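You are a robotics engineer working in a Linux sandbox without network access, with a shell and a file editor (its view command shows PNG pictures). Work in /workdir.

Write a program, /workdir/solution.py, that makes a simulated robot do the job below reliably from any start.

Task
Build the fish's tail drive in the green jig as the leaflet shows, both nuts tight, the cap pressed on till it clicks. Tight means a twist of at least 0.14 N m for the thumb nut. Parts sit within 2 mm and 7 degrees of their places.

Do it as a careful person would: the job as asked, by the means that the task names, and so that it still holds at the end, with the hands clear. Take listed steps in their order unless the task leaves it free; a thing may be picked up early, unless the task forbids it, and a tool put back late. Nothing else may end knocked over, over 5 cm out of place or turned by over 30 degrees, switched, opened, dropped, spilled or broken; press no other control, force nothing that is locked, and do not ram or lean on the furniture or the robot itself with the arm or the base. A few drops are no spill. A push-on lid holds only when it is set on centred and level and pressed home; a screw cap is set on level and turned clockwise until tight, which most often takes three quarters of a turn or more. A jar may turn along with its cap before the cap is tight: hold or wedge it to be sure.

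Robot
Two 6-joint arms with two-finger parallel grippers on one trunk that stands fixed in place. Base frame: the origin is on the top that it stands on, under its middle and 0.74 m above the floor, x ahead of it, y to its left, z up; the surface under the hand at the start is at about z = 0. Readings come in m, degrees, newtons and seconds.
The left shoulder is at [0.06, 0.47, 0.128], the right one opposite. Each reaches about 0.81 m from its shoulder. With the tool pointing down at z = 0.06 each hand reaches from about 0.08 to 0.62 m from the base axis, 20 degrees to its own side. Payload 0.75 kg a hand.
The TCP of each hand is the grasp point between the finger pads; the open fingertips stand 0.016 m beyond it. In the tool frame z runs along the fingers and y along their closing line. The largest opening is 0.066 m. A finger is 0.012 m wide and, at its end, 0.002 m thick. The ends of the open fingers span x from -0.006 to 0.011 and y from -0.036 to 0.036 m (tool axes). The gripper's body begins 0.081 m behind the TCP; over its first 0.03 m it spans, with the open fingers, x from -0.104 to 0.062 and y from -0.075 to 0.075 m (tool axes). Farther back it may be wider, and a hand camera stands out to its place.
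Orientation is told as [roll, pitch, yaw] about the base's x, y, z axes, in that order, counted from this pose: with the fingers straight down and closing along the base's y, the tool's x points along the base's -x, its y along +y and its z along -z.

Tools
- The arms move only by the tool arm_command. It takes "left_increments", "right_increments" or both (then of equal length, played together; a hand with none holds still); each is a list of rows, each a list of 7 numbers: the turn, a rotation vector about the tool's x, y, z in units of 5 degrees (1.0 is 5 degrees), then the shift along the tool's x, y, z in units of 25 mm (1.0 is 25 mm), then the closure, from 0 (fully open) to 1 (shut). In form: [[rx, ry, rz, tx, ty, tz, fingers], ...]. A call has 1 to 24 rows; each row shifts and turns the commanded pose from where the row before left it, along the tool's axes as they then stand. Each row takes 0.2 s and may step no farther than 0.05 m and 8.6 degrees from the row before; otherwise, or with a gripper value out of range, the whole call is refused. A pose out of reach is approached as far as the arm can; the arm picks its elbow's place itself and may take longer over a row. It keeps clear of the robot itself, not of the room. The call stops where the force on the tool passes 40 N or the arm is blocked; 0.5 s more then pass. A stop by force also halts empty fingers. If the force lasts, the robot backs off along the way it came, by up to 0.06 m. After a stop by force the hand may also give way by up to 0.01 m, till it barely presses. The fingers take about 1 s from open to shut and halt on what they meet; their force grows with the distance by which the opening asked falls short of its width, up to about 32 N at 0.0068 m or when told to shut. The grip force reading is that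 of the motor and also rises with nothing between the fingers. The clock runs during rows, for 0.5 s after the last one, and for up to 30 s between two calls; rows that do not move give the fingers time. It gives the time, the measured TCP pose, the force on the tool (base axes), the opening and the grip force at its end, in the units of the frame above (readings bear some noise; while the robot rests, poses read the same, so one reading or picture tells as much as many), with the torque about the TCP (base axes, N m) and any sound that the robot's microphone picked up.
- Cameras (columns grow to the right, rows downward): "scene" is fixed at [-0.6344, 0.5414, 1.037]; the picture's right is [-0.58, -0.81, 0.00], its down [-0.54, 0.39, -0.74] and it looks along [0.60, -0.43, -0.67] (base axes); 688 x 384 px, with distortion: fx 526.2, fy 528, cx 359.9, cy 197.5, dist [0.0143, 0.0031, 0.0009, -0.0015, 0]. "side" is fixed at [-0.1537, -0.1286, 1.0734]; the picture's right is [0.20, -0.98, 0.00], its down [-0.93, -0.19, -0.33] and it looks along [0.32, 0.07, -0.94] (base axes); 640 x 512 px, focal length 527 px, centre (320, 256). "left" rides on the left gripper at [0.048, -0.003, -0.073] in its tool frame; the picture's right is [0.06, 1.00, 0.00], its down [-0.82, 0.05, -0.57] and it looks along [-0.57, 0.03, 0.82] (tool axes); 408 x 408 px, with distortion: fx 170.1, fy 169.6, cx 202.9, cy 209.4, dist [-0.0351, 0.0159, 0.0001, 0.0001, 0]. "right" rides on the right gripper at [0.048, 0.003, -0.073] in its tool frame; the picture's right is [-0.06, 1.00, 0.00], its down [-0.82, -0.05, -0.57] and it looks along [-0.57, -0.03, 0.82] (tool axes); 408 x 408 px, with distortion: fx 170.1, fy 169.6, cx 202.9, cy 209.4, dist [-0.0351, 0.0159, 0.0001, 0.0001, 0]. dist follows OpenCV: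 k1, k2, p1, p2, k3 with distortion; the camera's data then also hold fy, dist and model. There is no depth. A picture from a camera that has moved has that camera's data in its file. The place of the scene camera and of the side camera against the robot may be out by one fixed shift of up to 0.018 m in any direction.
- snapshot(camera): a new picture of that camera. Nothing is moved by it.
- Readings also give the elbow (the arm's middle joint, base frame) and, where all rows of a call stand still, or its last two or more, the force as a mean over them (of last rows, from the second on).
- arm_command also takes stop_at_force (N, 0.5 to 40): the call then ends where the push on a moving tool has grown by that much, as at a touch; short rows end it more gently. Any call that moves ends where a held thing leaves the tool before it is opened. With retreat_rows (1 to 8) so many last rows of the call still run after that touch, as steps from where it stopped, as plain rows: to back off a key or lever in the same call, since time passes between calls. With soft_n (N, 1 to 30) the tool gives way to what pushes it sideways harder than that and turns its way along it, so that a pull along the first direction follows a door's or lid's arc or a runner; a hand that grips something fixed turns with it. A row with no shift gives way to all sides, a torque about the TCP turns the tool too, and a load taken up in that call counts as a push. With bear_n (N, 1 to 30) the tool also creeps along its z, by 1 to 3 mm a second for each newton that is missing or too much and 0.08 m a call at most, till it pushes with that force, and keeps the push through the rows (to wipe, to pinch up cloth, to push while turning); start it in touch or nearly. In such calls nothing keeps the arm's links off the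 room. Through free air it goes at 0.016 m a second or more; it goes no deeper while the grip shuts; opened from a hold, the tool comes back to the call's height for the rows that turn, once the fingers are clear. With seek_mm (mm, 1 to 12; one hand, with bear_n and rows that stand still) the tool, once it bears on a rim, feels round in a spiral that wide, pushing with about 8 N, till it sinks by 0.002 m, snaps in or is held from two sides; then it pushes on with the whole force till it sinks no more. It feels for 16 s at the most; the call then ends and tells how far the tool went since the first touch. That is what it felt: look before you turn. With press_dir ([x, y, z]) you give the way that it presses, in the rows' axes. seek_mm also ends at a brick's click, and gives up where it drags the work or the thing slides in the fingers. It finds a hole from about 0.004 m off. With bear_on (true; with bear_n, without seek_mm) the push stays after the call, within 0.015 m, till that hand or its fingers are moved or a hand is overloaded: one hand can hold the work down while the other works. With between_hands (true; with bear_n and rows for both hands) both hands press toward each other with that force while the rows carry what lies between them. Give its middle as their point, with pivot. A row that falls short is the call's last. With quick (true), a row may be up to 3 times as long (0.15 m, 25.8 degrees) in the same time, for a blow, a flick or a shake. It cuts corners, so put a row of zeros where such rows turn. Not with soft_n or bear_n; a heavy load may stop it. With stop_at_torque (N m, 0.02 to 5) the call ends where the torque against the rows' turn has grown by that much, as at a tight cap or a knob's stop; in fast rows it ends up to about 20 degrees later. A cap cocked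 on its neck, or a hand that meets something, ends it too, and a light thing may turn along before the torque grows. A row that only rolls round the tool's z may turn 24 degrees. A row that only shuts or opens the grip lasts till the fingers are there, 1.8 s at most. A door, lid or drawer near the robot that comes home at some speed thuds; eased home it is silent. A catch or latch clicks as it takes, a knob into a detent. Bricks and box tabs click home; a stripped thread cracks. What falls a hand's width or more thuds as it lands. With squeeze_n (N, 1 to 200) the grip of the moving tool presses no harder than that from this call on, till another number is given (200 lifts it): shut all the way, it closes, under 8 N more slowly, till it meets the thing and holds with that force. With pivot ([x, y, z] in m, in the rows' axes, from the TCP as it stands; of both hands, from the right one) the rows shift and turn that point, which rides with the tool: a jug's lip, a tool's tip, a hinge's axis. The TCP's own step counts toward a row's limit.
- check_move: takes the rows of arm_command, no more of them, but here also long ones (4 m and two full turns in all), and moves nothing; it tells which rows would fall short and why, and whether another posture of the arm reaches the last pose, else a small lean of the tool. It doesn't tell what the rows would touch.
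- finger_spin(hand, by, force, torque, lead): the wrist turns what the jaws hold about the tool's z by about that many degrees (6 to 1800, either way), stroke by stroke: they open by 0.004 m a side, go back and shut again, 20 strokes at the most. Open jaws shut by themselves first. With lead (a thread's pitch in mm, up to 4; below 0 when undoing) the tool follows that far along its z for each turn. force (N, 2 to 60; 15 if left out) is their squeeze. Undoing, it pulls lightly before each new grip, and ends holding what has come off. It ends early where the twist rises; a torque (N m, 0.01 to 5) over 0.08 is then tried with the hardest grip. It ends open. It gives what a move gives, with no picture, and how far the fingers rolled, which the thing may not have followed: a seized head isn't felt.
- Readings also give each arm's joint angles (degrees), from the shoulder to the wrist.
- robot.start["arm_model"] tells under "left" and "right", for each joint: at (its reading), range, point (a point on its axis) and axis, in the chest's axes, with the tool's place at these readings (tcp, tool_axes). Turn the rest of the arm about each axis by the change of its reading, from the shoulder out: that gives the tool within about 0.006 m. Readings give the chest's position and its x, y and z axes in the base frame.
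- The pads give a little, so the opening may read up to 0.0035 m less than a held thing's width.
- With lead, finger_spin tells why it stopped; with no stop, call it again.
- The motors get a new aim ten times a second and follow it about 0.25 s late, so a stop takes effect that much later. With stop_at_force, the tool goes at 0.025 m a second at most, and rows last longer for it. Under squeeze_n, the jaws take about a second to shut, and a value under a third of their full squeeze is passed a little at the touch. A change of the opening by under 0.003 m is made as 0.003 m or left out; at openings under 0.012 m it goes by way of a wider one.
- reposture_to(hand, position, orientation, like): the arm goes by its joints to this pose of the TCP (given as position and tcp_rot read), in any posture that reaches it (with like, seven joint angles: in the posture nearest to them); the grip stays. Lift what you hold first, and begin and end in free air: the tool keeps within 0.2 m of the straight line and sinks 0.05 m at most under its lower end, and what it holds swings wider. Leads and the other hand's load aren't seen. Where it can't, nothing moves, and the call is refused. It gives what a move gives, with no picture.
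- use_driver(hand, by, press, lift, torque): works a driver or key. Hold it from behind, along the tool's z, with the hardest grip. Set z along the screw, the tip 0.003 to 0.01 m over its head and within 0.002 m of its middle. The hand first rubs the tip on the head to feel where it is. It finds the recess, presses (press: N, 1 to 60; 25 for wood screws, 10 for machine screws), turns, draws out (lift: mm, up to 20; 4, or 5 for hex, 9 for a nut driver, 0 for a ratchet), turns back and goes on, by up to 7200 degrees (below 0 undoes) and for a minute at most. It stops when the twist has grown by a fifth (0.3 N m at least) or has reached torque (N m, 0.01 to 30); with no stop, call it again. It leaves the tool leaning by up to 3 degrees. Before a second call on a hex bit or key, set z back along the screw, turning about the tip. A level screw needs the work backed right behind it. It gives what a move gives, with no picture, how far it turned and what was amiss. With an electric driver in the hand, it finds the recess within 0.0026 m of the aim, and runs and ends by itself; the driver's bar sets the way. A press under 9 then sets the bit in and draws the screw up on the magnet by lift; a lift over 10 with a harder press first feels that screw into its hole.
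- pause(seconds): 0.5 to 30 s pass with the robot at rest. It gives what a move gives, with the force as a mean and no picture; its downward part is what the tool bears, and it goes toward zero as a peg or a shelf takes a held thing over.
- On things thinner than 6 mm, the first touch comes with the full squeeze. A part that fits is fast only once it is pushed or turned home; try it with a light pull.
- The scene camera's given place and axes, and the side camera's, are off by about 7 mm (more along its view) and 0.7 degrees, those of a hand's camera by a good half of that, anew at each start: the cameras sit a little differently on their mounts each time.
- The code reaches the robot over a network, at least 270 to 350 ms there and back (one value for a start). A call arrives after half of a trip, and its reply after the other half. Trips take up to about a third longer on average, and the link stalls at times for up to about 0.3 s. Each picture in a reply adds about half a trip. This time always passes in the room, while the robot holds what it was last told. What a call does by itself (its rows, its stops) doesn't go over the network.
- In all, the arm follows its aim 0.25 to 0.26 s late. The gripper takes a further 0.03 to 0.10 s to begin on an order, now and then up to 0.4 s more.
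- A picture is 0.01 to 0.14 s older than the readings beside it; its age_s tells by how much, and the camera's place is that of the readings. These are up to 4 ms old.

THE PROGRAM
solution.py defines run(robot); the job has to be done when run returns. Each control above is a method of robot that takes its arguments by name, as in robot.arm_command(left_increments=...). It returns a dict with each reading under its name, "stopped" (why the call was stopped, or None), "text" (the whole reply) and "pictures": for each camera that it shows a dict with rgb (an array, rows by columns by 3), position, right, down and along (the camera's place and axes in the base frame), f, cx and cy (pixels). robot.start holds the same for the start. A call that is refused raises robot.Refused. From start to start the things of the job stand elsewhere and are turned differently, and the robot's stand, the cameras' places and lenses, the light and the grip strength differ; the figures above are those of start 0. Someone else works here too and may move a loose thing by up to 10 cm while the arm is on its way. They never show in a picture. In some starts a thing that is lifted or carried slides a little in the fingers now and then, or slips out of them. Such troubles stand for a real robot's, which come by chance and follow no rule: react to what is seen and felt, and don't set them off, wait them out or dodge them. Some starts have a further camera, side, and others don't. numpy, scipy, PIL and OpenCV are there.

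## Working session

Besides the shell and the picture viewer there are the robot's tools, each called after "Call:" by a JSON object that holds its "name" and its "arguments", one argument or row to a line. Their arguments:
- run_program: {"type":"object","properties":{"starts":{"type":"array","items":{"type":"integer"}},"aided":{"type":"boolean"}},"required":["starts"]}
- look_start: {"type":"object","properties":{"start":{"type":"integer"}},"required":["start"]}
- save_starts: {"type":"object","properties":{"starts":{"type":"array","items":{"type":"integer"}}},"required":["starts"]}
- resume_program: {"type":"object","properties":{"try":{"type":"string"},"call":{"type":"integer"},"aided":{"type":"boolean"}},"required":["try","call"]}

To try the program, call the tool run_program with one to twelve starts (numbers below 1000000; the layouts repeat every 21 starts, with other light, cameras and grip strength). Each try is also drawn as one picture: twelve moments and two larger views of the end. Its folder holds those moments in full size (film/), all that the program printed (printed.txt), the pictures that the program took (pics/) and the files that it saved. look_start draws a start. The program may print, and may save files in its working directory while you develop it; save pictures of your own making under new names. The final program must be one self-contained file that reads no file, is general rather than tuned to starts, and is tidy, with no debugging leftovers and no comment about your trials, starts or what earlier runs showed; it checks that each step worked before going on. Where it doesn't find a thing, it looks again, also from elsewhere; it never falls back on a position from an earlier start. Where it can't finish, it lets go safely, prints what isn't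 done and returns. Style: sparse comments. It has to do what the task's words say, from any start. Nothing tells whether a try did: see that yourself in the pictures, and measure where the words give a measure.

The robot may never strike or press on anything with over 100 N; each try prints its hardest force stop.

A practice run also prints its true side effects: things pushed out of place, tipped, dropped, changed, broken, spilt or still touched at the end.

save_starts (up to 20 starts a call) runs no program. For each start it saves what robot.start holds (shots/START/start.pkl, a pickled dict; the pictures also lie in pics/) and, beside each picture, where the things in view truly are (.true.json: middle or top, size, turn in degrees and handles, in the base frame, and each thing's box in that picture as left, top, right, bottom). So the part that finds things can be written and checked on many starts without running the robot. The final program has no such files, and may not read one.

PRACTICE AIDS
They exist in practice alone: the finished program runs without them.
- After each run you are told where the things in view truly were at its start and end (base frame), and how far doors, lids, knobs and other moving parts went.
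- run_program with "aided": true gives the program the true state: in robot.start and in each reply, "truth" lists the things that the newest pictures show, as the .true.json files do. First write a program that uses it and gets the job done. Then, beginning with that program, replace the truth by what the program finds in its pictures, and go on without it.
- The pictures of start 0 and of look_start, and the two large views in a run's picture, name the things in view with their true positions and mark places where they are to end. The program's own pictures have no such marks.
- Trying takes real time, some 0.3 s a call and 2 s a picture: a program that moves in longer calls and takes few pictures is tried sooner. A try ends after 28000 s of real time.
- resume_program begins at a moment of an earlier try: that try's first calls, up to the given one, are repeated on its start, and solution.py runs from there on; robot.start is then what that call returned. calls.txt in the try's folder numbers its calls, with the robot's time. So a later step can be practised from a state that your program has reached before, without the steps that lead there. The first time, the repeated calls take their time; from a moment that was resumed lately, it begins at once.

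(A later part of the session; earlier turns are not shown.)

```bash
cd /workdir; cat src/m_pick.py
```

```text
# ---------------------------------------------------------------- picking

# First guesses of how a part has slid in the fingers: across them and out of them (mm), and swung (degrees).
SLIDES = [(0, 0, 0), (0, 0, 12), (0, 0, -12), (0, 0, 24), (0, 0, -24), (0, 5, 0), (0, -4, 0),
          (4, 2, 0), (-4, 2, 0), (9, 1, 0), (-9, 1, 0)]


def level(T):
    return flat(*T[:3, 3], yaw_of(T))


def carried(frame, sigma):
    """Covariance, in a body's frame, of twists that have this spread in another frame."""
    R, p = frame[:3, :3], frame[:3, 3]
    M = np.block([[R, np.cross(p, R.T).T], [np.zeros((3, 3)), R]])
    return M @ np.diag(np.square(sigma)) @ M.T


def in_hand(name, grip, slide, depth=3 * MM):
    """A held part, free to slide along the pads by about so many mm and to swing between them."""
    part, side = PARTS[name], aslant(grip)
    swing = 0.5 if name in ('cap', 'fin') and not side else 2.0
    sigma = np.r_[np.array([0.7 * slide, 0.2, slide]) * MM, np.array([0.4, swing * slide, 0.4]) * DEG]
    pad = inv(grip) @ shift(part.pad, 0, TIP - 0.004)
    spread = carried(pad, sigma) + carried(shift(pad[0, 3] * side), doubt(0, 0, 0, 3 * (side or not part.flats)))
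    if name == 'motor':
        spread += carried(pose(turn([0, np.pi / 2, 0]), MESH[name].middle), doubt(0, 0, 0, 5))
    return Body(MESH[kind(name)], grip, spread, True, depth=depth)


def backed(T, hold, by):
    """The tool's pose drawn back from a part: upward, or along the fingers if they hold it from its side."""
    return T @ shift(z=-by) if aslant(hold) else shift(z=by) @ T


def phased(sighting, name):
    """Tries the first body with its teeth turned by parts of their pitch."""
    if PARTS[name].teeth:
        step = np.eye(len(sighting.x))[sighting.slots[0] + 5] * 2 * np.pi / PARTS[name].teeth / 5
        window = sighting.frame(sighting.x)
        if window:
            sighting.x = max((sighting.x + k * step for k in range(-2, 3)),
                             key=lambda x: sighting.match(x, 1, window).gain())
            sighting.refine((1,))
    return sighting


def matches(sightings, scale=1):
    """Renders several fits to one view in the same window."""
    windows = np.array([sighting.frame(sighting.x) or (0, 0, 8, 8) for sighting in sightings])
    low, high = windows[:, :2].min(0), (windows[:, :2] + windows[:, 2:]).max(0)
    return (sighting.match(sighting.x, scale, (*low, *(high - low))) for sighting in sightings)


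def likeliest(sightings, scale=1):
    return sightings[np.argmax([match.gain() for match in matches(sightings, scale)])]


class Picker(Planner):
    """Picks parts up and puts them down."""

    def fit_loose(self, view, name, T, rough):
        bodies = [Body(MESH[kind(name)], T, self.loose_doubt(name, T))]
        if T[2, 3] > 0.006 and not tumbled(T):
            bodies.append(Body(MESH[SUPPORTS[name]], flat(*T[:2, 3], 0, yaw_of(T)), doubt(6, 0.7, 0.3, 6)))
        coarse = coarse_scales(view, bodies[0]) if rough else ()
        return phased(Sighting(view, bodies, len(bodies), doubt(0.1, 0.1, 0.2, 0.1), coarse), name)

    def believe(self, name, view, guesses, rough):
        """Notes a loose part anew by the best fit from these poses; tells whether the picture bears that out."""
        if kind(name) == 'nut' and any(map(tumbled, guesses)):
            view = dulled(view)
        best = guesses and likeliest([self.fit_loose(view, name, T, rough) for T in guesses])
        if not best or best.share() < min(0.25, 0.95 - best.coloured()):
            return False
        self.note(name, best.seen() if tumbled(best.seen()) else level(best.seen()))
        return True

    def sight_loose(self, arm, name, reach):
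        """Looks at a part that lies near its noted place; tells whether it is there."""
        view = look(arm)
        return self.believe(name, view, list(self.guesses(view, name, reach)), reach > 0)

    def loose_doubt(self, name, T):
        if not tumbled(T):
            return doubt(8 if name == 'fin' else 3, 1, 0.3, 8)
        sigma = doubt(3, 1, 3, 6)
        if name in self.upset:
            sigma = doubt(8, 6, 10, 8) if name == 'fin' else doubt(3, 0.7, 1.5, 12)
        return carried(inv(T) @ shift(*T[:3, 3]), sigma)

    def guesses(self, view, name, reach):
        """Poses from which to fit a loose part: as noted, turned another way, off its support, or tumbled."""
        noted, mesh, upset = self.things[name], MESH[kind(name)], name in self.upset
        if not reach or name == 'fin' or tumbled(noted) and not upset:
            yield noted
            if not upset:
                return
        view, long = self.cleared([view], name)[0], name in ('chassis', 'bridge')
        grounded = shift(z=-noted[2, 3]) @ noted
        if long:
            poses = [grounded] + [shift(z=0.012) @ grounded] * (name == 'bridge')
        else:
            poses = postures(kind(name), apply(noted, mesh.middle)[:2], True) if upset else [grounded]
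        for guess in poses:
            sweep = 36 * DEG if long else sweep_of(kind(name), guess)
            # Colour alone does not tell which way a nut lies.
            ways = 8 if kind(name) == 'nut' and sweep else 1
            for angle in np.arange(ways) * 2 * np.pi / ways:
                for score, T in search(view, mesh, mesh.turned(guess, angle), reach, sweep * (ways == 1)):
                    if score > 0.8 * SIGNS[kind(name)][4]:
                        yield from [T] + [T @ flat(0, 0, 0, np.pi)] * long

    def glimpses(self, arm, spot, height):
        """Views down on a spot from three sides."""
        self.space(self.use(arm)).rise()
        arm.set_gap(OPEN)
        for yaw in (0, 120, -120):
            goal = self.lookout(arm, spot, yaw * DEG, height)
            if goal is not None:
                self.space(arm).go(goal)
                yield look(arm)

    def hunt(self, arm, name):
        """Looks for a part from above its last place, then all over the table."""
        last, views = self.things.pop(name, None), []
        self.upset.add(name)
        for view in () if last is None else self.glimpses(arm, last[:2, 3], HIGH if name == 'fin' else 0.17):
            views.append(view)
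            if len(views) > 1 + (name == 'fin') and self.find(name, views):
                return
        views = [view for arm in self.arms for view in self.tour(self.use(arm))]
        if not self.find(name, views):
            raise Trouble(f'the {name} is nowhere to be seen')

    def lookout(self, arm, spot, angle, height):
        """A clear pose from which the hand looks down on a spot, turned by about that angle from facing outward."""
        out, space = spot - arm.chain.base[:2], self.space(arm).alone()
        for z in np.arange(height, HIGH + MM, 0.035):
            for back in (0, 0.04, 0.08):
                place = arm.chain.base[:2] + out * np.clip(norm(out) - back, 0.2, 0.47) / norm(out)
                goal = pointing_down((*place, z), np.arctan2(out[1], out[0]) + angle)
                q = arm.joints(goal)
                if q is not None and space.clearance(q) > 0.025:
                    return goal
        return None

    def favourites(self, name, views, guesses, part):
        """Those poses of a loose part that explain at least that part of what the best one does in the views."""
        gains = np.array([[match.gain() for match in matches([self.fit_loose(view, name, T, True) for T in guesses])]
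                          for view in views]).clip(1)
        votes = (gains / gains.max(1, keepdims=True)).sum(0)
        return [T for T, vote in zip(guesses, votes) if vote >= part * votes.max()]

    def examine(self, name):
        """Looks closely at a part that may have tumbled, and notes how it lies."""
        spot = apply(self.things[name], MESH[kind(name)].middle)[:2]
        arm = min(self.arms, key=lambda arm: abs(norm(spot - arm.chain.base[:2]) - 0.3))
        views = list(self.glimpses(arm, spot, 0.12 if name == 'fin' else 0.065)) if kind(name) in TUMBLES else []
        for view in sorted(views, key=lambda view: norm(view.pose[:3, 3] - (*spot, 0))):
            guesses = list(self.guesses(view, name, 0.03))
            if guesses and kind(name) == 'nut':
                guesses = self.favourites(name, map(dulled, views), guesses, 0.9)
            if guesses and self.believe(name, view, self.favourites(name, views, guesses, 1), True):
                break
        self.upset.discard(name)

    def approach(self, name):
        """Brings a hand over the part; gives the grasp."""
        part, arm = PARTS[name], self.arms[0]
        for _ in range(8):
            if name not in self.things:
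                self.hunt(arm, name)
            if name in self.upset:
                self.examine(name)
            before, grasp = self.things[name], self.plan(name)
            arm = grasp.arm
            if arm is None:
                self.upset.add(name)
                raise Trouble(f'no hand can take the {name} where it lies')
            self.spoilt.append([arm, before @ grasp.hold, 1.0])
            self.use(arm).sync()
            arm.set_gap(opening(grasp.width))
            top = apply(before, MESH[kind(name)].points)[:, 2].max() - apply(before @ grasp.hold, (0, 0, TIP))[2]
            self.space(arm).go(shift(z=top + 0.014) @ before @ grasp.hold)
            if not self.sight_loose(arm, name, 0.014):
                self.hunt(arm, name)
                continue
            change = inv(before) @ self.things[name]
            if tilt_of(change) < 20 * DEG and (part.alike < 90 * DEG or abs(yaw_of(change)) < 20 * DEG):
                hold = self.kept(name, before, grasp.hold)
                if arm.reaches(self.things[name] @ hold):
                    return grasp._replace(hold=hold)
                self.spoilt[-1][2] = np.inf
        raise Trouble(f'the {name} does not show clearly')

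    def kept(self, name, before, hold):
        """The hold on a part that was noted anew; the hand does not turn along with a round one."""
        T, part = self.things[name], PARTS[name]
        if tumbled(T):
            tool = before @ hold
            holds = part.waist_holds(T, np.arctan2(tool[2, 0], -tool[2, 2]), heading(tool))
            return min((hold for hold, _ in holds), key=lambda hold: norm(T @ hold - tool))
        return hold if part.flats else flat(0, 0, 0, yaw_of(before) - yaw_of(T)) @ hold

    def grasp(self, name):
        part = PARTS[name]
        _, arm, hold, width = self.approach(name)
        raised = shift(z=self.higher + 1.2 * MM * (part.tips[2] < MM and not self.support(name)))
        goal = raised @ self.things[name] @ hold
        arm.straight(shift(z=arm.tool[2, 3] - goal[2, 3]) @ goal)
        for _ in range(4):
            arm.through([shift(z=0.008) @ goal, goal])
            before = self.things[name]
            if not self.sight_loose(arm, name, 0):
                self.upset.add(name)
                raise Trouble(f'the {name} is not between the fingers')
            hold = self.kept(name, before, hold)
            goal = raised @ self.things[name] @ hold
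            miss = arm.miss(goal)
            if norm(miss[:3]) < 1.6 * MM and abs(miss[5]) < 2 * DEG:
                break
        grip = inv(goal) @ self.things[name]
        pad = apply(inv(grip), (0, 0, TIP))
        grip[[0, 2], 3] += (apply(inv(arm.tool) @ self.things[name], pad) - (0, 0, TIP))[[0, 2]]
        self.origin = self.things[name]
        gap = self.shut(arm, name, grip, width)
        if not arm.load:
            self.upset.add(name)
            self.higher = np.clip(self.higher + 1.5 * MM * np.sign(gap - width), -1.5 * MM, 3 * MM)
            raise Trouble(f'the fingers did not close on the {name}')
        self.higher = 0.0
        return arm

    def shut(self, arm, name, grip, width):
        """Closes the fingers on a part, and opens them again unless they hold it; gives the gap that they reached."""
        before = arm.gap
        arm.set_gap(0)
        arm.send([arm.aim_q] * 3)
        gap, arm.load, arm.width = arm.gap, (name, grip), width
        if not arm.holds:
            arm.load = None
            arm.set_gap(before)
        return gap

    def pick(self, name):
        if name != 'fin' and name in self.things:
            self.make_room(self.things[name][:3, 3], lambda: self.plan(name).cost)
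        arm = self.grasp(name)
        arm.straight(shift(z=0.025) @ arm.tool, 0.04)
        self.keep_hold(arm)
        sighting = phased(Sighting(look(arm), [in_hand(*arm.load, 0.8)], scales=(3, 2, 1)), name)
        slid = self.slid(sighting)
        arm.load = name, sighting.placed(0) if slid is None else slid
        return arm

    def keep_hold(self, arm):
        if not arm.holds:
            raise Trouble(f'the {arm.load[0]} has slipped')

    def slid(self, sighting):
        """The held part's pose if it has clearly slid or swung out of the one that was fitted, or else None."""
        view, name, grip = sighting.view, sighting.view.arm.load[0], sighting.placed(0)
        backdrop = [Body(body.members, sighting.seen(k)) for k, body in enumerate(sighting.bodies) if k]
        pivot, tool = shift(PARTS[name].pad, 0, TIP - 0.004), doubt(0.1, 0.1, 0.05, 0.05)
        scale = 2 if PARTS[name].ends > 0.03 else 1
        loose = in_hand(name, grip, 5.0, (6 if name == 'fin' else 2.5 / scale) * MM)
        guesses = [pivot @ pose(turn([0, pitch * DEG, 0]), (x * MM, 0, z * MM)) @ inv(pivot) @ grip for x, z, pitch in SLIDES]
        best = likeliest([Sighting(view, [loose] + backdrop, 1, tool, (), (2 * scale + 1, scale + 1), guess)
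                          for guess in guesses], scale)
        best.refine(range(scale, 0, -1))
        phased(best, name)
        before, after = (apply(inv(view.arm.mount), T[:3, 3]) for T in (grip, best.placed(0)))
        swing = turn_vector(best.placed(0)[:3, :3] @ grip[:3, :3].T)[1]
        if norm(np.cross(before, after)) < MM * norm(before) and abs(swing) < 3 * DEG:
            return best.placed(0) if norm(after - before) > 4 * MM else None
        kept = Sighting(view, [in_hand(name, grip, 0.3)] + backdrop, 1, tool, scales=(1,))
        needed = 0.3 if 1 - best.share() < 0.8 * (1 - kept.share()) else 0.6
        return best.placed(0) if Match.lead(*matches([best, kept])) > needed else None

    def release(self, arm):
        name, grip = arm.load
        self.things[name] = arm.tool @ grip
        arm.load = None
        arm.set_gap(min(max(arm.gap + 0.012, 0.026 * (name == 'fin')), OPEN))
        arm.straight(backed(arm.tool, grip, 0.055 if name == 'fin' else 0.03), 0.05, False)
        arm.sync()

    def put_down(self, arm):
        (name, grip), place = arm.load, self.berth(self.use(arm))
        self.space(arm).go(shift(z=0.025) @ place @ inv(grip))
        self.keep_hold(arm)
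        arm.straight(shift(z=-1.5 * MM) @ place @ inv(grip), 0.02, False)
        self.release(arm)
        self.things[name] = settled(place)
        if aslant(grip) or name == 'fin':
            self.upset.add(name)

    def make_room(self, spot, cost):
        """Slides the fin on its stand, staying near its place, if that lowers the cost of some work at a spot."""
        def cost_after(step):
            self.note('fin', shift(*step) @ here)
            after = cost()
            self.note('fin', here)
            return after

        if not self.support('fin') or (now := cost()) < 3:
            return
        here = self.things['fin']
        home = here if self.fin_home is None else self.fin_home
        own = np.concatenate(self.clouds(set(self.things) - {'fin', 'stand'}))
        tree, sail = KDTree(np.concatenate(self.clouds(['fin', 'stand']))), own[own[:, 2] > 0.13, :2]
        least = min(tree.query(own)[0].min(), 0.009) - MM
        steps = [(home - here)[:3, 3] + spin(angle) @ [length, 0, 0]
                 for angle in np.arange(0, 360, 15) * DEG for length in (0.022, 0.032, 0.04)]
        steps = [step for step in steps if all(tree.query(own + step * k / 6)[0].min() > least for k in range(1, 7))]
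        steps.sort(key=lambda step: -np.linalg.norm(sail + step[:2] - spot[:2], axis=1).min())
        step = min(steps[:12] + [np.zeros(3)], key=cost_after)
        if cost_after(step) < now - 1.2:
            arm = self.grasp('fin')
            self.fin_home = home
            try:
                arm.straight(shift(*step) @ arm.tool, 0.03, False)
            finally:
                self.release(arm)
                self.note('fin', level(shift(z=0.012 - self.things['fin'][2, 3]) @ self.things['fin']))
            self.sight_loose(arm, 'fin', 0.014)
```

```bash
cd /workdir; cat src/n_build.py
```

```text
# ---------------------------------------------------------------- placing

NUDGES = [(0, 0), (0, 0), (1, 0), (-1, 0), (0, 0), (0, 1), (0, -1), (2, 0), (-2, 0)]


class Builder(Picker):
    """Sets parts in their places."""

    def works(self, without=None):
        """What is built so far: the jig, the chassis with its fixed parts, and those that swing on it."""
        jig = Body(MESH['jig'], self.things['jig'])
        built = {name: T for name, T in self.built.items() if name != without}
        if not built:
            return [jig]
        chassis = Body([(MESH[kind(name)], T) for name, T in built.items() if name not in SWINGING],
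                       self.things['chassis'], doubt(0.5, 0.3, 0.15, 0.3))
        if 'sector' not in built:
            return [jig, chassis]
        shaft = PARTS['sector'].seat
        swinging = [(MESH[name], inv(shaft) @ T) for name, T in built.items() if name in SWINGING]
        return [jig, chassis, Body(swinging, shaft @ flat(0, 0, 0, self.swing), doubt(0.2, 0.4, 0.5, 2.5), on=chassis)]

    def sight_works(self, view, bodies, name, scales=()):
        """Fits a body and the works; gives the sighting and the seat of that part as the arm has it now."""
        sighting = Sighting(view, bodies, len(bodies), doubt(1.5, 1.5, 0.4, 0.4), scales=(*scales, 3, 2, 1))
        if len(bodies) == 2:
            return sighting, self.nest(sighting.seen(1))
        if len(bodies) == 4 and sighting.share(3) > 0.3:
            self.swing = wrap(yaw_of(sighting.seen(3)) - yaw_of(sighting.seen(2)))
        return sighting, sighting.seen(2) @ self.place(name)

    def aim(self, arm, yaw, entered=False):
        """Looks at the held part and the works; gives the pose that the part has to reach."""
        self.keep_hold(arm)
        name, grip = arm.load
        side = self.side_view(self.rig.other(arm)) if name == 'fin' else None
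        view = look(arm)
        sighting, seat = self.sight_works(view, [in_hand(name, grip, 0.6)] + self.works(), name)
        moved = side and self.sight_beside(side, inv(seat) @ arm.tool @ sighting.placed(0))
        if moved is not None:
            moved = inv(arm.tool) @ seat @ moved
        elif not entered:
            moved = self.slid(sighting)
        if moved is not None:
            sighting, seat = self.sight_works(view, [in_hand(name, moved, 0.6)] + self.works(), name)
        arm.load = name, sighting.placed(0)
        return seat @ flat(0, 0, 0, yaw)

    def side_view(self, arm):
        """A picture from that hand of the face of the fin, which the hand that holds it sees only edge on."""
        seat, space = self.seat('fin'), self.space(arm, OPEN)
        across = yaw_of(seat) + np.pi / 2 * np.sign(seat[:3, 1] @ (seat[:3, 3] - arm.chain.base))
        for distance, angle in itertools.product((0.25, 0.28, 0.32, 0.36), np.array([0, 20, -20, 40, -40]) * DEG):
            goal = pointing_down((*seat[:2, 3], HIGH - 0.02), across + angle) @ shift(distance)
            if parked(arm) and (q := arm.joints(goal)) is not None and space.clearance(q) > 0.02:
                arm.sync()
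                arm.set_gap(OPEN)
                self.space(arm).go(goal)
        return None if parked(arm) else look(arm)

    def sight_beside(self, view, off):
        """The pose in its seat of the held fin, as a view of its face corrects this one, or None."""
        works, place = self.works(), self.place('fin')
        sigma = carried(shift(*PARTS['fin'].tips), doubt(5, 5, 10, 0.05) * [1, 0.02, 1, 0.005, 1, 1])
        body = Body(MESH['fin'], self.seat('fin') @ off, sigma)
        rough = Sighting(view, [body], coarse=coarse_scales(view, body), scales=(2,))
        body = Body(MESH['fin'], place @ off, sigma, on=works[1])
        sighting = Sighting(view, [body] + works, 4, doubt(2, 2, 0.5, 0.5), scales=(3, 2, 1),
                            start=body.pose @ twist(rough.x[7:13]))
        if sighting.share() < 0.4 or sighting.coloured() < 0.6:
            return None
        return inv(sighting.placed(2) @ place) @ sighting.placed(0)

    def offset(self, arm, seat):
        """How far the held part is beside its seat, and over it, at the worse end."""
        name, grip = arm.load
        ends = np.array([[1, 0, 0], [-1, 0, 0]]) * PARTS[name].ends
        off = apply(arm.tool @ grip, ends) - apply(seat, ends)
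        return np.linalg.norm(off[:, :2], axis=1).max(), off[:, 2].max()

    def wiggle(self, arm, seat, depth):
        """Turns and shifts the held part to and fro about its seat while it is let down by that depth."""
        name, grip = arm.load
        angle = min(1.2 * MM / max(PARTS[name].ends, MM), 3.5 * DEG)
        there = shift(z=self.offset(arm, seat)[1] - depth) @ seat
        figure = [(0, 0, 1), (0, 0, -1), (1, 0, 0), (-1, 0, 0), (0, 1, 0), (0, -1, 0),
                  (1, 0, 1), (-1, 0, -1), (0, 0, 0)]
        arm.dither([there @ flat(1.2 * MM * x, 1.2 * MM * y, 0, angle * yaw) @ inv(grip) for x, y, yaw in figure])

    def offer(self, arm, yaw, nudge, seek):
        """Lets the part down into the mouth of its seat; gives the seat if it has entered."""
        part = PARTS[arm.load[0]]
        seat = self.aim(arm, yaw)
        nudge = shift(*spin(heading(arm.tool)) @ nudge)
        goal = nudge @ seat @ inv(arm.load[1])
        for tries_left in (2, 1, 0):
            arm.straight(shift(z=part.entry + 3 * MM) @ goal, 0.03)
            if self.offset(arm, nudge @ seat)[0] < 0.7 * MM or not tries_left:
                break
            arm.straight(shift(z=part.entry + 7 * MM) @ goal)
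        # Under the fin the shaft tips a little even if the pegs have not entered.
        inside = part.entry - 5 * MM * (arm.load[0] == 'fin')
        arm.straight(shift(z=inside - 3.5 * MM) @ goal, 0.02, False)
        for remedy in ['wiggle'] * part.flats + ['seek'] * seek + [None]:
            if part.ends:
                seat = self.aim(arm, yaw)
            if self.offset(arm, seat)[1] < inside - 1.8 * MM:
                return seat
            if remedy == 'wiggle':
                back = (nudge @ seat - arm.tool @ arm.load[1])[:2, 3]
                self.wiggle(arm, shift(*back.clip(-2 * MM, 2 * MM)) @ nudge @ seat, 3.5 * MM)
            elif remedy == 'seek':
                arm.feel(bear_n=3, seek_mm=3)
        return None

    def lower(self, arm, seat, yaw):
        """Takes a part that has entered its seat on down; tells whether it may be let go."""
        name, grip = arm.load
        # Fingers that hold a part from its side would meet the seat before the part does.
        short = 4 * MM * aslant(grip)
        goal, drop = shift(z=short - MM) @ seat @ inv(grip), PARTS[name].drop
        goal[:2, 3] += ((arm.tool @ grip)[:2, 3] - seat[:2, 3]) / 2
        try:
            arm.straight(goal, 0.03, False)
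            for allowed in (1.5 * MM, min(drop, 5 * MM), min(drop, 5 * MM)):
                seat = self.aim(arm, yaw, True)
                height = self.offset(arm, seat)[1]
                if height < allowed + short:
                    return True
                self.wiggle(arm, seat, min(height + 2 * MM, 6 * MM))
            return self.offset(arm, self.aim(arm, yaw, True))[1] < drop
        except Trouble:
            # A gear that is pulled back up its pin may take the chassis along.
            if name in GEARS:
                return True
            raise

    def insert(self, arm):
        name, grip = arm.load
        part = PARTS[name]
        options = (self.seating(self.work_space(arm, name), name, inv(grip), spare) for spare in (1, 0))
        yaw = next((yaw for cost, yaw in options if cost < np.inf), None)
        if yaw is None or not seatable(name, grip, arm.width):
            return False
        over = shift(z=part.entry + part.over + 9 * MM) @ self.seat(name) @ flat(0, 0, 0, yaw)
        self.space(self.use(arm)).go(over @ inv(grip))
        for attempt, (x, y) in enumerate(NUDGES):
            # Feeling round on top of a tall pin can tip the chassis, so there it comes last.
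            seek = bool(part.seat[2, 3] + part.entry < 0.03 or attempt > 3 and not part.ends)
            seat = self.offer(arm, yaw, np.array([x, y, 0]) * MM, seek)
            if seat is not None and self.lower(arm, seat, yaw):
                return True
            arm.straight(shift(z=max(over[2, 3] - (arm.tool @ arm.load[1])[2, 3], 4 * MM)) @ arm.tool, 0.03, False)
            arm.sync()
        return False

    def vantage(self, arm, name, unlike=None):
        """Brings the hand to where its camera sees a seat aslant, from beside the chassis if it can."""
        seat, space, options = self.seat(name), self.space(self.use(arm), 0.05).alone(), [(np.inf, None)]
        for back, height in ((0.03, 0.06), (0.06, 0.07), (0.09, 0.08), (0, 0.07), (0.05, 0.15)):
            for angle in np.arange(0, 360, 30) * DEG:
                yaw = yaw_of(self.things['jig']) + angle
                T = pointing_down(seat[:3, 3] + height * UP, yaw) @ shift(back)
                q = arm.joints(T)
                if q is not None and (unlike is None or abs(wrap(yaw - unlike)) > 40 * DEG):
                    options.append((strain(space, T) + 1.5 * np.cos(angle) ** 2 + 0.3 * abs(q[5] - arm.q[5]), T))
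            if min(option[0] for option in options) < 2.5:
                break
        goal = min(options, key=cost_of)[1]
        if goal is not None:
            self.space(arm).rise()
            arm.set_gap(0.05)
            self.space(arm).go(goal)

    def sight_seated(self, view, name):
        """Fits a part that has been let go on its seat; gives the sighting and the part's pose in that seat."""
        def fitted(z, sigma, roll=0, pitch=0):
            T = place @ flat(0, 0, z, yaw) @ pose(turn([roll * DEG, pitch * DEG, 0]))
            body = Body(MESH[kind(name)], T, sigma, on=works[len(works) > 1])
            sighting, sighting.seat = self.sight_works(view, [body] + works, name, (9, 5) * bool(roll))
            return phased(sighting, name)

        part, works = PARTS[name], self.works(name)
        yaw = wrap(yaw_of(self.things[name]) - yaw_of(self.seat(name)))
        place = self.place(name) if len(works) > 1 else inv(self.things['jig']) @ self.seat(name)
        best = likeliest([fitted(z, doubt(0.5 if part.ends else 0.25, 2.5, 1, 3))
                          for z in (self.things[name][2, 3] - self.seat(name)[2, 3], part.entry / 2)])
        off = inv(best.seat) @ best.seen(0)
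        if best.share() < 0.4 or tilt_of(off) > 1.5 * DEG or off[2, 3] > 1.5 * MM \
                or name == 'fin' and best.coloured() < 0.85:
            pitch = min(part.entry / (2 * max(part.ends, 0.015)) / DEG, 12)
            others = [fitted(part.entry * 0.6, doubt(2, 4, 8, 6), 0, k * pitch) for k in (-1, 0, 1)]
            # The tall fin can tip the shaft over as far as its play allows.
            others += [fitted(MM, doubt(3, 2, 8, 8), roll) for roll in (-11, -5, 5, 11) * (name == 'fin')]
            askew = likeliest(others)
            if Match.lead(*matches([askew, best])) > 0.3:
                best = askew
        return best, inv(best.seat) @ best.seen(0)

    def inspect(self, arm, name, rise=0.0):
        """How high a part that has been let go sits over its seat, or None if it is not on it."""
        self.things[name] = self.seat(name) @ flat(0, 0, rise, yaw_of(self.things[name]) - yaw_of(self.seat(name)))
        heights = []
        for unlike in (None, True):
            self.vantage(arm, name, unlike and heading(arm.tool))
            sighting, off = self.sight_seated(look(arm), name)
            beside = norm(off[:2, 3])
            if sighting.share() > max(0.3, 1.1 - sighting.coloured()) and beside < 6 * MM:
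                height = apply(off, np.array([[1, 0, 0], [-1, 0, 0]]) * PARTS[name].ends)[:, 2].max() - rise
                centred = name != 'fin' or abs(wrap(self.swing + yaw_of(off), np.pi)) < 4.5 * DEG
                if height < 1.6 * MM and beside < 2 * MM and tilt_of(off) < (3 if name == 'fin' else 6) * DEG and centred:
                    self.accept(name, off, rise)
                    return 0.0
                heights.append(max(height, MM))
                if tilt_of(off) > 5 * DEG:
                    self.things[name] = self.seat(name) @ off
        return min(heights, default=None)

    def accept(self, name, off, rise):
        if name == 'chassis':
            self.things[name] = self.nest(self.things['jig']) @ flat(*off[:2, 3], 0, yaw_of(off))
            self.built[name] = np.eye(4)
            return
        if name in ('sector', 'arm'):
            self.swing += wrap(yaw_of(off), np.pi)
        yaw = yaw_of(off) * bool(PARTS[name].teeth)
        self.built[name] = PARTS[name].seat @ flat(0, 0, rise, yaw)
        self.things[name] = self.seat(name) @ flat(0, 0, rise, yaw)

    def regrasp(self, name):
        """The best grasp, in the seat's frame, on a part that is on its seat."""
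        part, options = PARTS[name], []
        for arm in self.arms:
            space = self.work_space(arm, name)
            for yaw, lean in itertools.product((0, np.pi), np.array([0, 10, -10, 20, -20, 30, -30]) * DEG):
                cost, turned = self.seating(space, name, part.hold(yaw, lean))
                hold = flat(0, 0, 0, turned) @ part.hold(yaw, lean)
                options.append(Grasp(cost + (lean / (20 * DEG)) ** 2, arm, hold, part.width))
        return min(options, key=cost_of)

    def ease_down(self, name, height, anew):
        """Takes hold again of a part that is not right on its seat, and works it down or keeps it to be set anew."""
        _, arm, hold, width = self.regrasp(name)
        self.use(arm).sync()
        arm.set_gap(0.045 if name == 'fin' else min(width + 0.012, OPEN))
        over = 0.06 if name == 'fin' else 0.03
        self.space(arm).go(shift(z=height + over) @ self.seat(name) @ hold)
        sighting, off = self.sight_seated(look(arm), name)
        yaw = yaw_of(off) - wrap(yaw_of(off), PARTS[name].alike)
        hold = flat(0, 0, 0, -yaw) @ hold
        arm.through([sighting.seen(0) @ shift(z=z) @ hold for z in (over - 0.005, 0)], 0.04)
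        self.shut(arm, name, inv(hold), width)
        if not arm.load:
            arm.straight(shift(z=0.03) @ arm.tool, 0.05, False)
        elif anew and name not in GEARS:
            self.loosed = None
            raise Trouble(f'the {name} sat askew')
        else:
            self.lower(arm, sighting.seat @ flat(0, 0, 0, yaw), yaw)
            self.let_go(arm)

    def let_go(self, arm):
        """Releases a seated part; one on the shaft first turns that to the middle of its swing."""
        name, grip = arm.load
        if name in ('arm', 'fin') and abs(self.swing) > 2 * DEG and not aslant(grip):
            shaft = arm.tool @ grip
            arm.straight(shaft @ flat(0, 0, 0, -self.swing) @ inv(grip), 0.02, False)
            self.swing = 0.0
        self.loosed = arm
        self.release(arm)

    def settle(self, name):
        """Sees to it that a part that was let go over its seat is right down."""
        for anew in (False, True):
            height = self.inspect(self.loosed, name)
            if not height:
                return
            self.ease_down(name, height, anew)
        raise Trouble(f'the {name} was not right down')

    def install(self, name):
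        if not self.loosed:
            arm = next((arm for arm in self.arms if arm.load), None) or self.pick(name)
            if not self.insert(arm):
                self.put_down(arm)
                raise Trouble(f'the {name} has to be taken anew')
            self.let_go(arm)
        if norm((self.things.setdefault(name, self.seat(name)) - self.seat(name))[:2, 3]) < 0.01:
            self.settle(name)
        if name not in self.built:
            self.hunt(self.loosed, name)
        self.loosed = None
        if name not in self.built:
            raise Trouble(f'the {name} fell beside its seat')
        self.spoilt = []

    def recover(self):
        """Brings the hands into free air after a trouble, and notes what they have lost."""
        for arm in self.arms:
            if arm.load:
                self.rig.call('pause', seconds=1.0)
            if arm.load and not arm.holds:
                name, grip = arm.load
                arm.load, self.things[name], self.loosed = None, level(arm.tool @ grip), arm
                self.things[name][2, 3] = min(self.things[name][2, 3], self.seat(name)[2, 3])
            if not arm.load and arm.closure == 1:
                arm.set_gap(min(max(arm.gap + 0.012, 0.026), OPEN))
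            self.space(arm).rise()

    def persist(self, step, *arguments):
        for _ in range(12):
            try:
                self.recover()
                return step(*arguments)
            except Trouble as trouble:
                print(f'{trouble}; trying again')
        raise Trouble('it did not work out in twelve tries')
```

```bash
cd /workdir; cat src/o_fasten.py; cat src/c_parts.py
```

```text
# ---------------------------------------------------------------- fastening

THREAD = 6 * MM
PITCH = 1 * MM
CLICK = 1.5 * MM


class Fitter(Builder):
    """Does the whole job."""

    def __init__(self, robot):
        super().__init__(robot)
        self.turned, self.drag, self.fast, self.done = {'nut 1': 0.0, 'nut 2': 0.0}, [], set(), []

    def wrist_pose(self, arm, place, angle):
        """The upright pose at a place with the last joint at that angle, or None."""
        out = place - arm.chain.base
        q = arm.joints(pointing_down(place, np.arctan2(out[1], out[0])))
        return None if q is None else pointing_down(place, heading(arm.true(np.r_[q[:5], arm.chain.clockwise * angle])))

    def wrist_range(self, arm, name):
        """The widest range of the last joint in which the hand turns freely on a nut."""
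        place = (self.seat(name) @ PARTS[name].hold(0, 0))[:3, 3]
        space, runs = self.work_space(arm, name), [[]]
        for angle in np.arange(-150, 151, 10) * DEG:
            T = self.wrist_pose(arm, place, angle)
            q = None if T is None else arm.joints(T)
            if q is not None and space.clearance(q) > 0.01:
                runs[-1].append(angle)
            else:
                runs.append([])
        run = max(runs, key=len) or [0.0]
        return run[0], run[-1]

    def tighten(self, name):
        def ease(arm):
            return min(np.ptp(self.wrist_range(arm, name)), np.pi) - 5 * norm(self.seat(name)[:3, 3] - arm.chain.base)

        arm = self.use(max(self.arms, key=ease))
        if name not in self.fast:
            self.screw(arm, name)
        if self.inspect(arm, name, -THREAD) != 0:
            raise Trouble(f'{name} is tight but does not look down')

    def screw(self, arm, name):
        """Turns a nut, stroke by stroke, till it is tight."""
        part, (low, high) = PARTS[name], self.wrist_range(arm, name)
        if high - low < 50 * DEG:
            raise Trouble(f'no room to turn {name}')
        arm.sync()
        arm.set_gap(0.031)
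        arm.width, tool = part.width, part.hold(0, 0)[:3, 3]
        self.space(arm).go(self.wrist_pose(arm, self.seat(name)[:3, 3] + tool + 0.024 * UP, low))
        seat = self.sight_seated(look(arm), name)[0].seat
        while self.turned[name] < 12 * 2 * np.pi:
            turns = self.turned[name] / (2 * np.pi)
            goal = self.wrist_pose(arm, seat[:3, 3] + tool - min(turns * PITCH, THREAD) * UP, low)
            for _ in range(3):
                arm.through([shift(z=0.004) @ goal, goal], 0.04)
                if norm(arm.miss(goal)[:2]) < 0.8 * MM:
                    break
            arm.set_gap(0)
            arm.send([arm.aim_q] * 2)
            if not arm.holds:
                raise Trouble(f'the fingers did not close on {name}')
            arm.send([arm.chain.refine(shift(z=-2 * MM) @ arm.aim, arm.aim_q)])
            start = arm.rolled
            if self.stroke(arm, high, turns + (high - low) / (2 * np.pi) < 4.6):
                self.fast.add(name)
            self.turned[name] += arm.rolled - start
            arm.set_gap(0.031)
            if name in self.fast:
                arm.straight(shift(z=0.03) @ arm.tool, 0.05, False)
                arm.sync()
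                return
            arm.sync()
            arm.roll(low - arm.rolled, 23 * DEG)
        raise Trouble(f'{name} does not get tight')

    def stroke(self, arm, high, brisk):
        """Turns a gripped nut clockwise; tells whether it has got tight."""
        if brisk and arm.roll(high - arm.rolled, 20 * DEG, stop_at_torque=0.12):
            self.drag.append(abs(arm.twist))
            return False
        while arm.rolled < high + 12 * DEG:
            twist = abs(arm.twist) - np.median(self.drag or [0.05])
            if twist > 0.185:
                return True
            if twist < 0.05 and arm.rolled > high - 30 * DEG:
                break
            arm.roll((4 if twist > 0.05 else 12) * DEG, 12 * DEG)
        return False

    def press_cap(self):
        top = self.seat('cap')[:3, 3] + (MESH['cap'].high[2] + TIP) * UP
        options = []
        for arm in self.arms:
            space = self.work_space(arm, 'cap')
            for yaw in np.arange(0, 360, 30) * DEG:
                T = pointing_down(top, yaw) @ shift(-PAD)
                options.append((strain(space, T) + 4 * norm(top - arm.chain.base), arm, T))
        _, arm, goal = min(options, key=cost_of)
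        self.use(arm).sync()
        if 'cap' not in self.fast:
            self.press(arm, goal)
        if self.inspect(arm, 'cap', -CLICK) != 0:
            raise Trouble('the cap does not look down')

    def press(self, arm, goal):
        """Bears down on the cap with shut fingers till it clicks."""
        arm.set_gap(0.03)
        self.space(arm).go(shift(z=0.012) @ goal)
        seat = self.sight_seated(look(arm), 'cap')[0].seat
        goal = shift(*(seat[:3, 3] - self.seat('cap')[:3, 3])) @ goal
        arm.set_gap(0)
        arm.straight(shift(z=2 * MM) @ goal, 0.03)
        # Under load the soft arm gives way outward, which the aim makes up for.
        inward = arm.chain.base[:2] - goal[:2, 3]
        step = shift(*(1.75 * MM * inward / norm(inward)), -5 * MM)
        self.rig.heard, aims = '', [arm.aim_q]
        try:
            while not self.rig.clicked and len(aims) < 14:
                aims.append(arm.chain.refine(step @ arm.aim, arm.aim_q))
                arm.send(aims[-1:])
            arm.send(aims[-2::-1])
        finally:
            if self.rig.clicked:
                self.fast.add('cap')
            arm.straight(shift(z=0.02) @ arm.tool, 0.05, False)
            arm.sync()
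        arm.set_gap(0.03)
        if 'cap' not in self.fast:
            raise Trouble('the cap did not click')

    def sort_nuts(self):
        """Gives each stud the nut that is easier to bring, once the fin is out of the way."""
        things = self.things
        if 'nut 1' in things and 'nut 2' in things:
            options = [things, {**things, 'nut 1': things['nut 2'], 'nut 2': things['nut 1']}]
            costs = []
            for option in options:
                self.things = {name: T for name, T in option.items() if name != 'fin'}
                costs.append(sum(min(self.plan(name).cost, 20) for name in ('nut 1', 'nut 2')))
            self.things = options[np.argmin(costs)]

    def room_to_turn(self, name):
        self.make_room(self.seat(name)[:3, 3],
                       lambda: 420 * DEG / (DEG + max(np.ptp(self.wrist_range(arm, name)) for arm in self.arms)))

    def build(self):
        self.persist(self.take_stock)
        for name in PARTS:
            if name == 'nut 1':
                self.sort_nuts()
            if kind(name) == 'nut':
                self.persist(self.room_to_turn, name)
            self.persist(self.install, name)
            if kind(name) == 'nut':
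                self.drag = []
                self.persist(self.tighten, name)
            if name == 'cap':
                self.persist(self.press_cap)
            self.done.append(name)

    def leave(self):
        """Puts down what is still held and takes the hands clear."""
        def unload(arm):
            if arm.load:
                self.put_down(arm)

        for step in (unload, self.park):
            for arm in self.arms:
                with contextlib.suppress(Trouble):
                    self.persist(step, arm)


def run(robot):
    job = Fitter(robot)
    try:
        job.build()
        print('The tail drive is built.')
    except Exception as error:
        print(f'Stopped: {error!r}. Not done: {", ".join(name for name in PARTS if name not in job.done)}.')
    job.leave()


def finger_mesh(side):
    # height, front edge, back edge, inner face, outer face
    levels = [(-84.1, 15.4, -24.6, 10.1, 25.0), (-59.4, 19.4, -18.7, 7.55, 25.0), (-57.2, 24.4, -23.7, 7.3, 25.0),
              (-54.1, 26.7, -25.9, 7.0, 25.6), (-50.6, 27.5, -25.9, 6.63, 25.5), (-47.0, 27.3, -24.7, 6.27, 24.9),
              (-43.5, 23.4, -23.3, 5.9, 24.3), (-38.9, 19.1, -21.5, 5.44, 25.95), (15.8, 8.42, -1.57, -0.18, 1.59)]
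    loops = [lift([(front, side * inner), (front, side * outer), (back, side * outer), (back, side * inner)][::side], z)
             for z, front, back, inner, outer in levels]
    m = Mesh('black')
    for i, (lower, upper) in enumerate(zip(loops, loops[1:])):
        for k in range(4):
            m.quad('inner' if k == 3 else f'rim {i}', [lower[k], lower[(k + 1) % 4], upper[(k + 1) % 4], upper[k]])
    m.lid('tip', loops[-1])
    return m.finish()


def jig_mesh():
    m = Mesh('green')
    m.box('plate', -91.6, 91.6, -37.85, 37.85, 0.5, 10)
    for s in (-1, 1):
        m.box(f'wall {s}', s * 80.9, s * 86.65, -32.65, 32.65, 10, 15.4)
        for k in (-1, 1):
            m.box(f'wall {s}', s * 50.3, s * 80.9, k * 26.9, k * 32.65, 10, 15.4)
        m.box(f'tab {s}', s * 91.6, s * 113.7, -12.1, 12.1, 0.5, 4.6)
    m.paint = 'none'
    for s in (-1, 1):
        m.lathe(f'screw {s}', s * 103.9, 0, [(4.6, 4.6), (4.6, 7.3)])
    return m.finish()


def pin(r, z0, z1):
    return [(r, z0), (r, z1 - 0.7), (r - 0.6, z1)]


def chassis_mesh():
    m = Mesh('grey')
    m.box('plate', -80, 80, -26.05, 26.05, 0, 4)
    for k in (-1, 1):
        m.box(f'rail {k}', -29.5, 29.5, k * 26.05, k * 23.1, 4, 12.3)
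        m.lathe(f'post {k}', k * 71.1, 0, [(5.5, 4), (5.5, 28.9)])
        m.lathe('stop', 47.4, k * 8.4, [(1.8, 4), (1.8, 24)], 12)
        m.box('side', -61.1, -55.2, k * 10.8, k * 13.2, 4, 10.5)
        m.box('side', -36.4, -30.5, k * 10.8, k * 13.2, 4, 10.5)
        m.box('front', -30.5, -28.1, k * 4.8, k * 13.2, 4, 11)
    m.box('back', -63.5, -61.1, -13.2, 13.2, 4, 12)
    for x, foot, top in ((-12.5, 4, 15.6), (7.5, 11, 23.6), (34.5, 18.3, 28.6)):
        if foot > 4:
            m.lathe(f'boss {x}', x, 0, [(4.2, 4), (4.2, foot)])
        m.lathe(f'pin {x}', x, 0, pin(2, foot, top), 12)
    m.paint = 'steel'
    for k in (-1, 1):
        m.lathe(f'stud {k}', k * 71.1, 0, pin(2.8, 28.9, 46.9))
    return m.finish()


def motor_mesh():
    def along(outline, *ends):
        return [np.c_[np.full(len(outline), x), outline[:, 0], outline[:, 1] + 7.5] for x in ends]

    def can(r, half):
        a = np.arcsin(half / r) * np.linspace(-1, 1, 4)
        side = r * np.c_[np.cos(a), np.sin(a)]
        return np.r_[side, -side]

    m = Mesh('red')
    m.loft('end', along(can(9.75, 7.3), -19.25, -15.3))
    m.paint = 'steel'
    m.loft('can', along(can(9.95, 7.5), -15.3, 9.5))
    m.loft('shaft', along(circle(1, 6), 9.5, 13.5))
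    m.paint = 'brass'
    m.loft('pinion', along(circle(3.08, 10), 13.5, 19))
    return m.finish()


def gear_mesh(paint, teeth, pitch, top):
    m = Mesh(paint)
    outline = toothed(pitch - 1.05, pitch + 1, teeth)
    roots = np.stack([outline[0::4], outline[3::4]], 1).reshape(-1, 2)
    m.band('teeth', lift(outline, 0), lift(outline, 4.1))
    for k in range(0, len(outline), 4):
        m.quad('wheel', lift(outline[k:k + 4], 4.1))
    m.band('wheel', lift(roots, 4.1), lift(shrunk(roots, 4), 4.1))
    m.lid('wheel', lift(circle(pitch - 1, 16), 0)[::-1])
    m.ring('pinion', circle(5.25, 16), circle(2.15, 16), 4.1, top)
    return m.finish()


def sector_mesh():
    m = Mesh('red')
    outline, apex = -toothed(21.05, 22.9, 360 / 8.15, -4, 9), (5.7, 0)
    loop = np.r_[outline, [apex]]
    m.band('teeth', lift(loop, 0), lift(loop, 3.8))
    for k in range(0, len(outline), 4):
        m.quad('sector', lift(outline[k:k + 4], 3.8))
        m.quad('sector', lift([apex, outline[k], outline[k + 3], outline[min(k + 4, len(outline) - 1)]], 3.8))
    m.lathe('hub', 0, 0, [(6.33, 0), (6.33, 17.8)])
    m.box('tail', 0, 16.8, -2.9, 2.9, 0, 3.75)
    m.box('square', -3.97, 3.97, -3.97, 3.97, 17.8, 24.5)
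    m.lathe('peg', 0, 0, pin(2.35, 24.5, 33.7), 12)
    return m.finish()


def bridge_mesh():
    m = Mesh('grey')
    m.pierced('bar', 159.8, 23.95, 5.8, [(-71.1, circle(3.3, 16)), (34.5, circle(7.05, 16)), (71.1, circle(3.3, 16))])
    return m.finish()


def rest_mesh():
    m = Mesh('wood')
    for k in (-1, 1):
        m.box(f'foot {k}', k * 57.3, k * 47.7, -24.8, 24.8, 0, 12)
    m.box('spine', -47.7, 47.7, -8, 8, 0, 11)
    return m.finish()


def nut_mesh():
    m = Mesh('brass')
    profile = [(4.1, 0), (7.45, 0), (7.45, 5), (10.55, 5), (10.55, 15.8), (4.1, 15.8), (3.25, 14.9), (3.25, 0.9), (4.1, 0)]
    loops = [lift(circle(r, 24), z) for r, z in profile]
    for k, (lower, upper) in enumerate(zip(loops, loops[1:])):
        m.paint = 'brass' if k < 5 else 'none'
        m.band(f'band {k}', lower, upper, True)
    m.lid('hole', loops[7])
    m.lid('hole', loops[6][::-1])
    return m.finish()


def arm_mesh():
    m = Mesh('white')
    m.pierced('bar', 90, 16.3, 8.5, [(0, 4.05 * np.array([(1, 1), (-1, 1), (-1, -1), (1, -1.0)]))])
    for k in (-1, 1):
        m.lathe(f'peg {k}', k * 37, 0, pin(2.15, 8.5, 22.5), 12)
    return m.finish()


def cap_mesh():
    m = Mesh('blue')
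    m.lathe('cap', 0, 0, [(7, 0), (7, 11.3), (5.5, 12.6)], 24)
    return m.finish()


def stand_mesh():
    m = Mesh('wood')
    m.box('block', -54.8, 54.8, -29.8, 29.8, 0, 12)
    m.paint = 'none'
    for k in (-1, 1):
        m.lathe('pin', k * 37, 0, [(1.8, 12), (1.8, 24)], 8)
    return m.finish()


def fin_mesh():
    def upright(outline, y):
        return np.array([(x, y, z) for x, z in outline])

    m = Mesh('orange')
    section = [(-5.9, 20), (5.9, 20), (5.9, 29.7), (4.5, 31.1), (-4.5, 31.1), (-5.9, 29.7)]
    m.loft('bar', [np.array([(x, y, z) for y, z in section]) for x in (-43.2, 43.2)])
    foot, tip, knee = (43, 31.1), (99.4, 162.6), (47.4, 142.6)
    half = [(0, 31.1), foot, tip, knee, (0, 133.5)]
    for k in (-1, 1):
        m.lathe(f'socket {k}', k * 37, 0, [(5.5, 0), (5.5, 20)])
        m.loft(f'rib {k}', [lift(circle(1.45, 4, k * x, 0), z) for x, z in (foot, tip)])
        outline = np.array(half) * [k, 1]
        for side in (-1, 1):
            for piece in ([0, 1, 3, 4], [1, 2, 3, 3]):
                m.quad('sail', upright(outline[piece], -0.15 * side)[::side * k])
        for edge in (outline[2:4], outline[3:5]):
            m.quad('rim', np.r_[upright(edge, 0.15), upright(edge[::-1], -0.15)][::k])
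    return m.finish()


def leaflet_mesh():
    m = Mesh('white')
    m.loft('card', [np.array([(x, -96, 0), (x, 96, 0), (x, 1, 265), (x, -1, 265)]) for x in (-210, 210)])
    return m.finish()


def foot_mesh():
    m = Mesh('none')
    m.loft('plate', [lift(circle(0.95 * 113, 8) @ spin(np.pi / 8)[:2, :2], z) for z in (0, 12)])
    m.lathe('column', 0, 0, [(68, 12), (68, 150)], 14)
    return m.finish()


def post_mesh():
    m = Mesh('none')
    m.lathe('post', 0, 0, [(45, 0), (45, 30), (24, 45), (24, 560)], 14)
    return m.finish()


FINGERS = [finger_mesh(1), finger_mesh(-1)]
MESH = dict(jig=jig_mesh(), chassis=chassis_mesh(), motor=motor_mesh(), crown=gear_mesh('white', 28, 13.05, 15.9),
            middle=gear_mesh('blue', 32, 15, 15.1), sector=sector_mesh(), bridge=bridge_mesh(), rest=rest_mesh(),
            nut=nut_mesh(), arm=arm_mesh(), cap=cap_mesh(), stand=stand_mesh(), fin=fin_mesh(), leaflet=leaflet_mesh(),
            foot=foot_mesh(), post=post_mesh())
```

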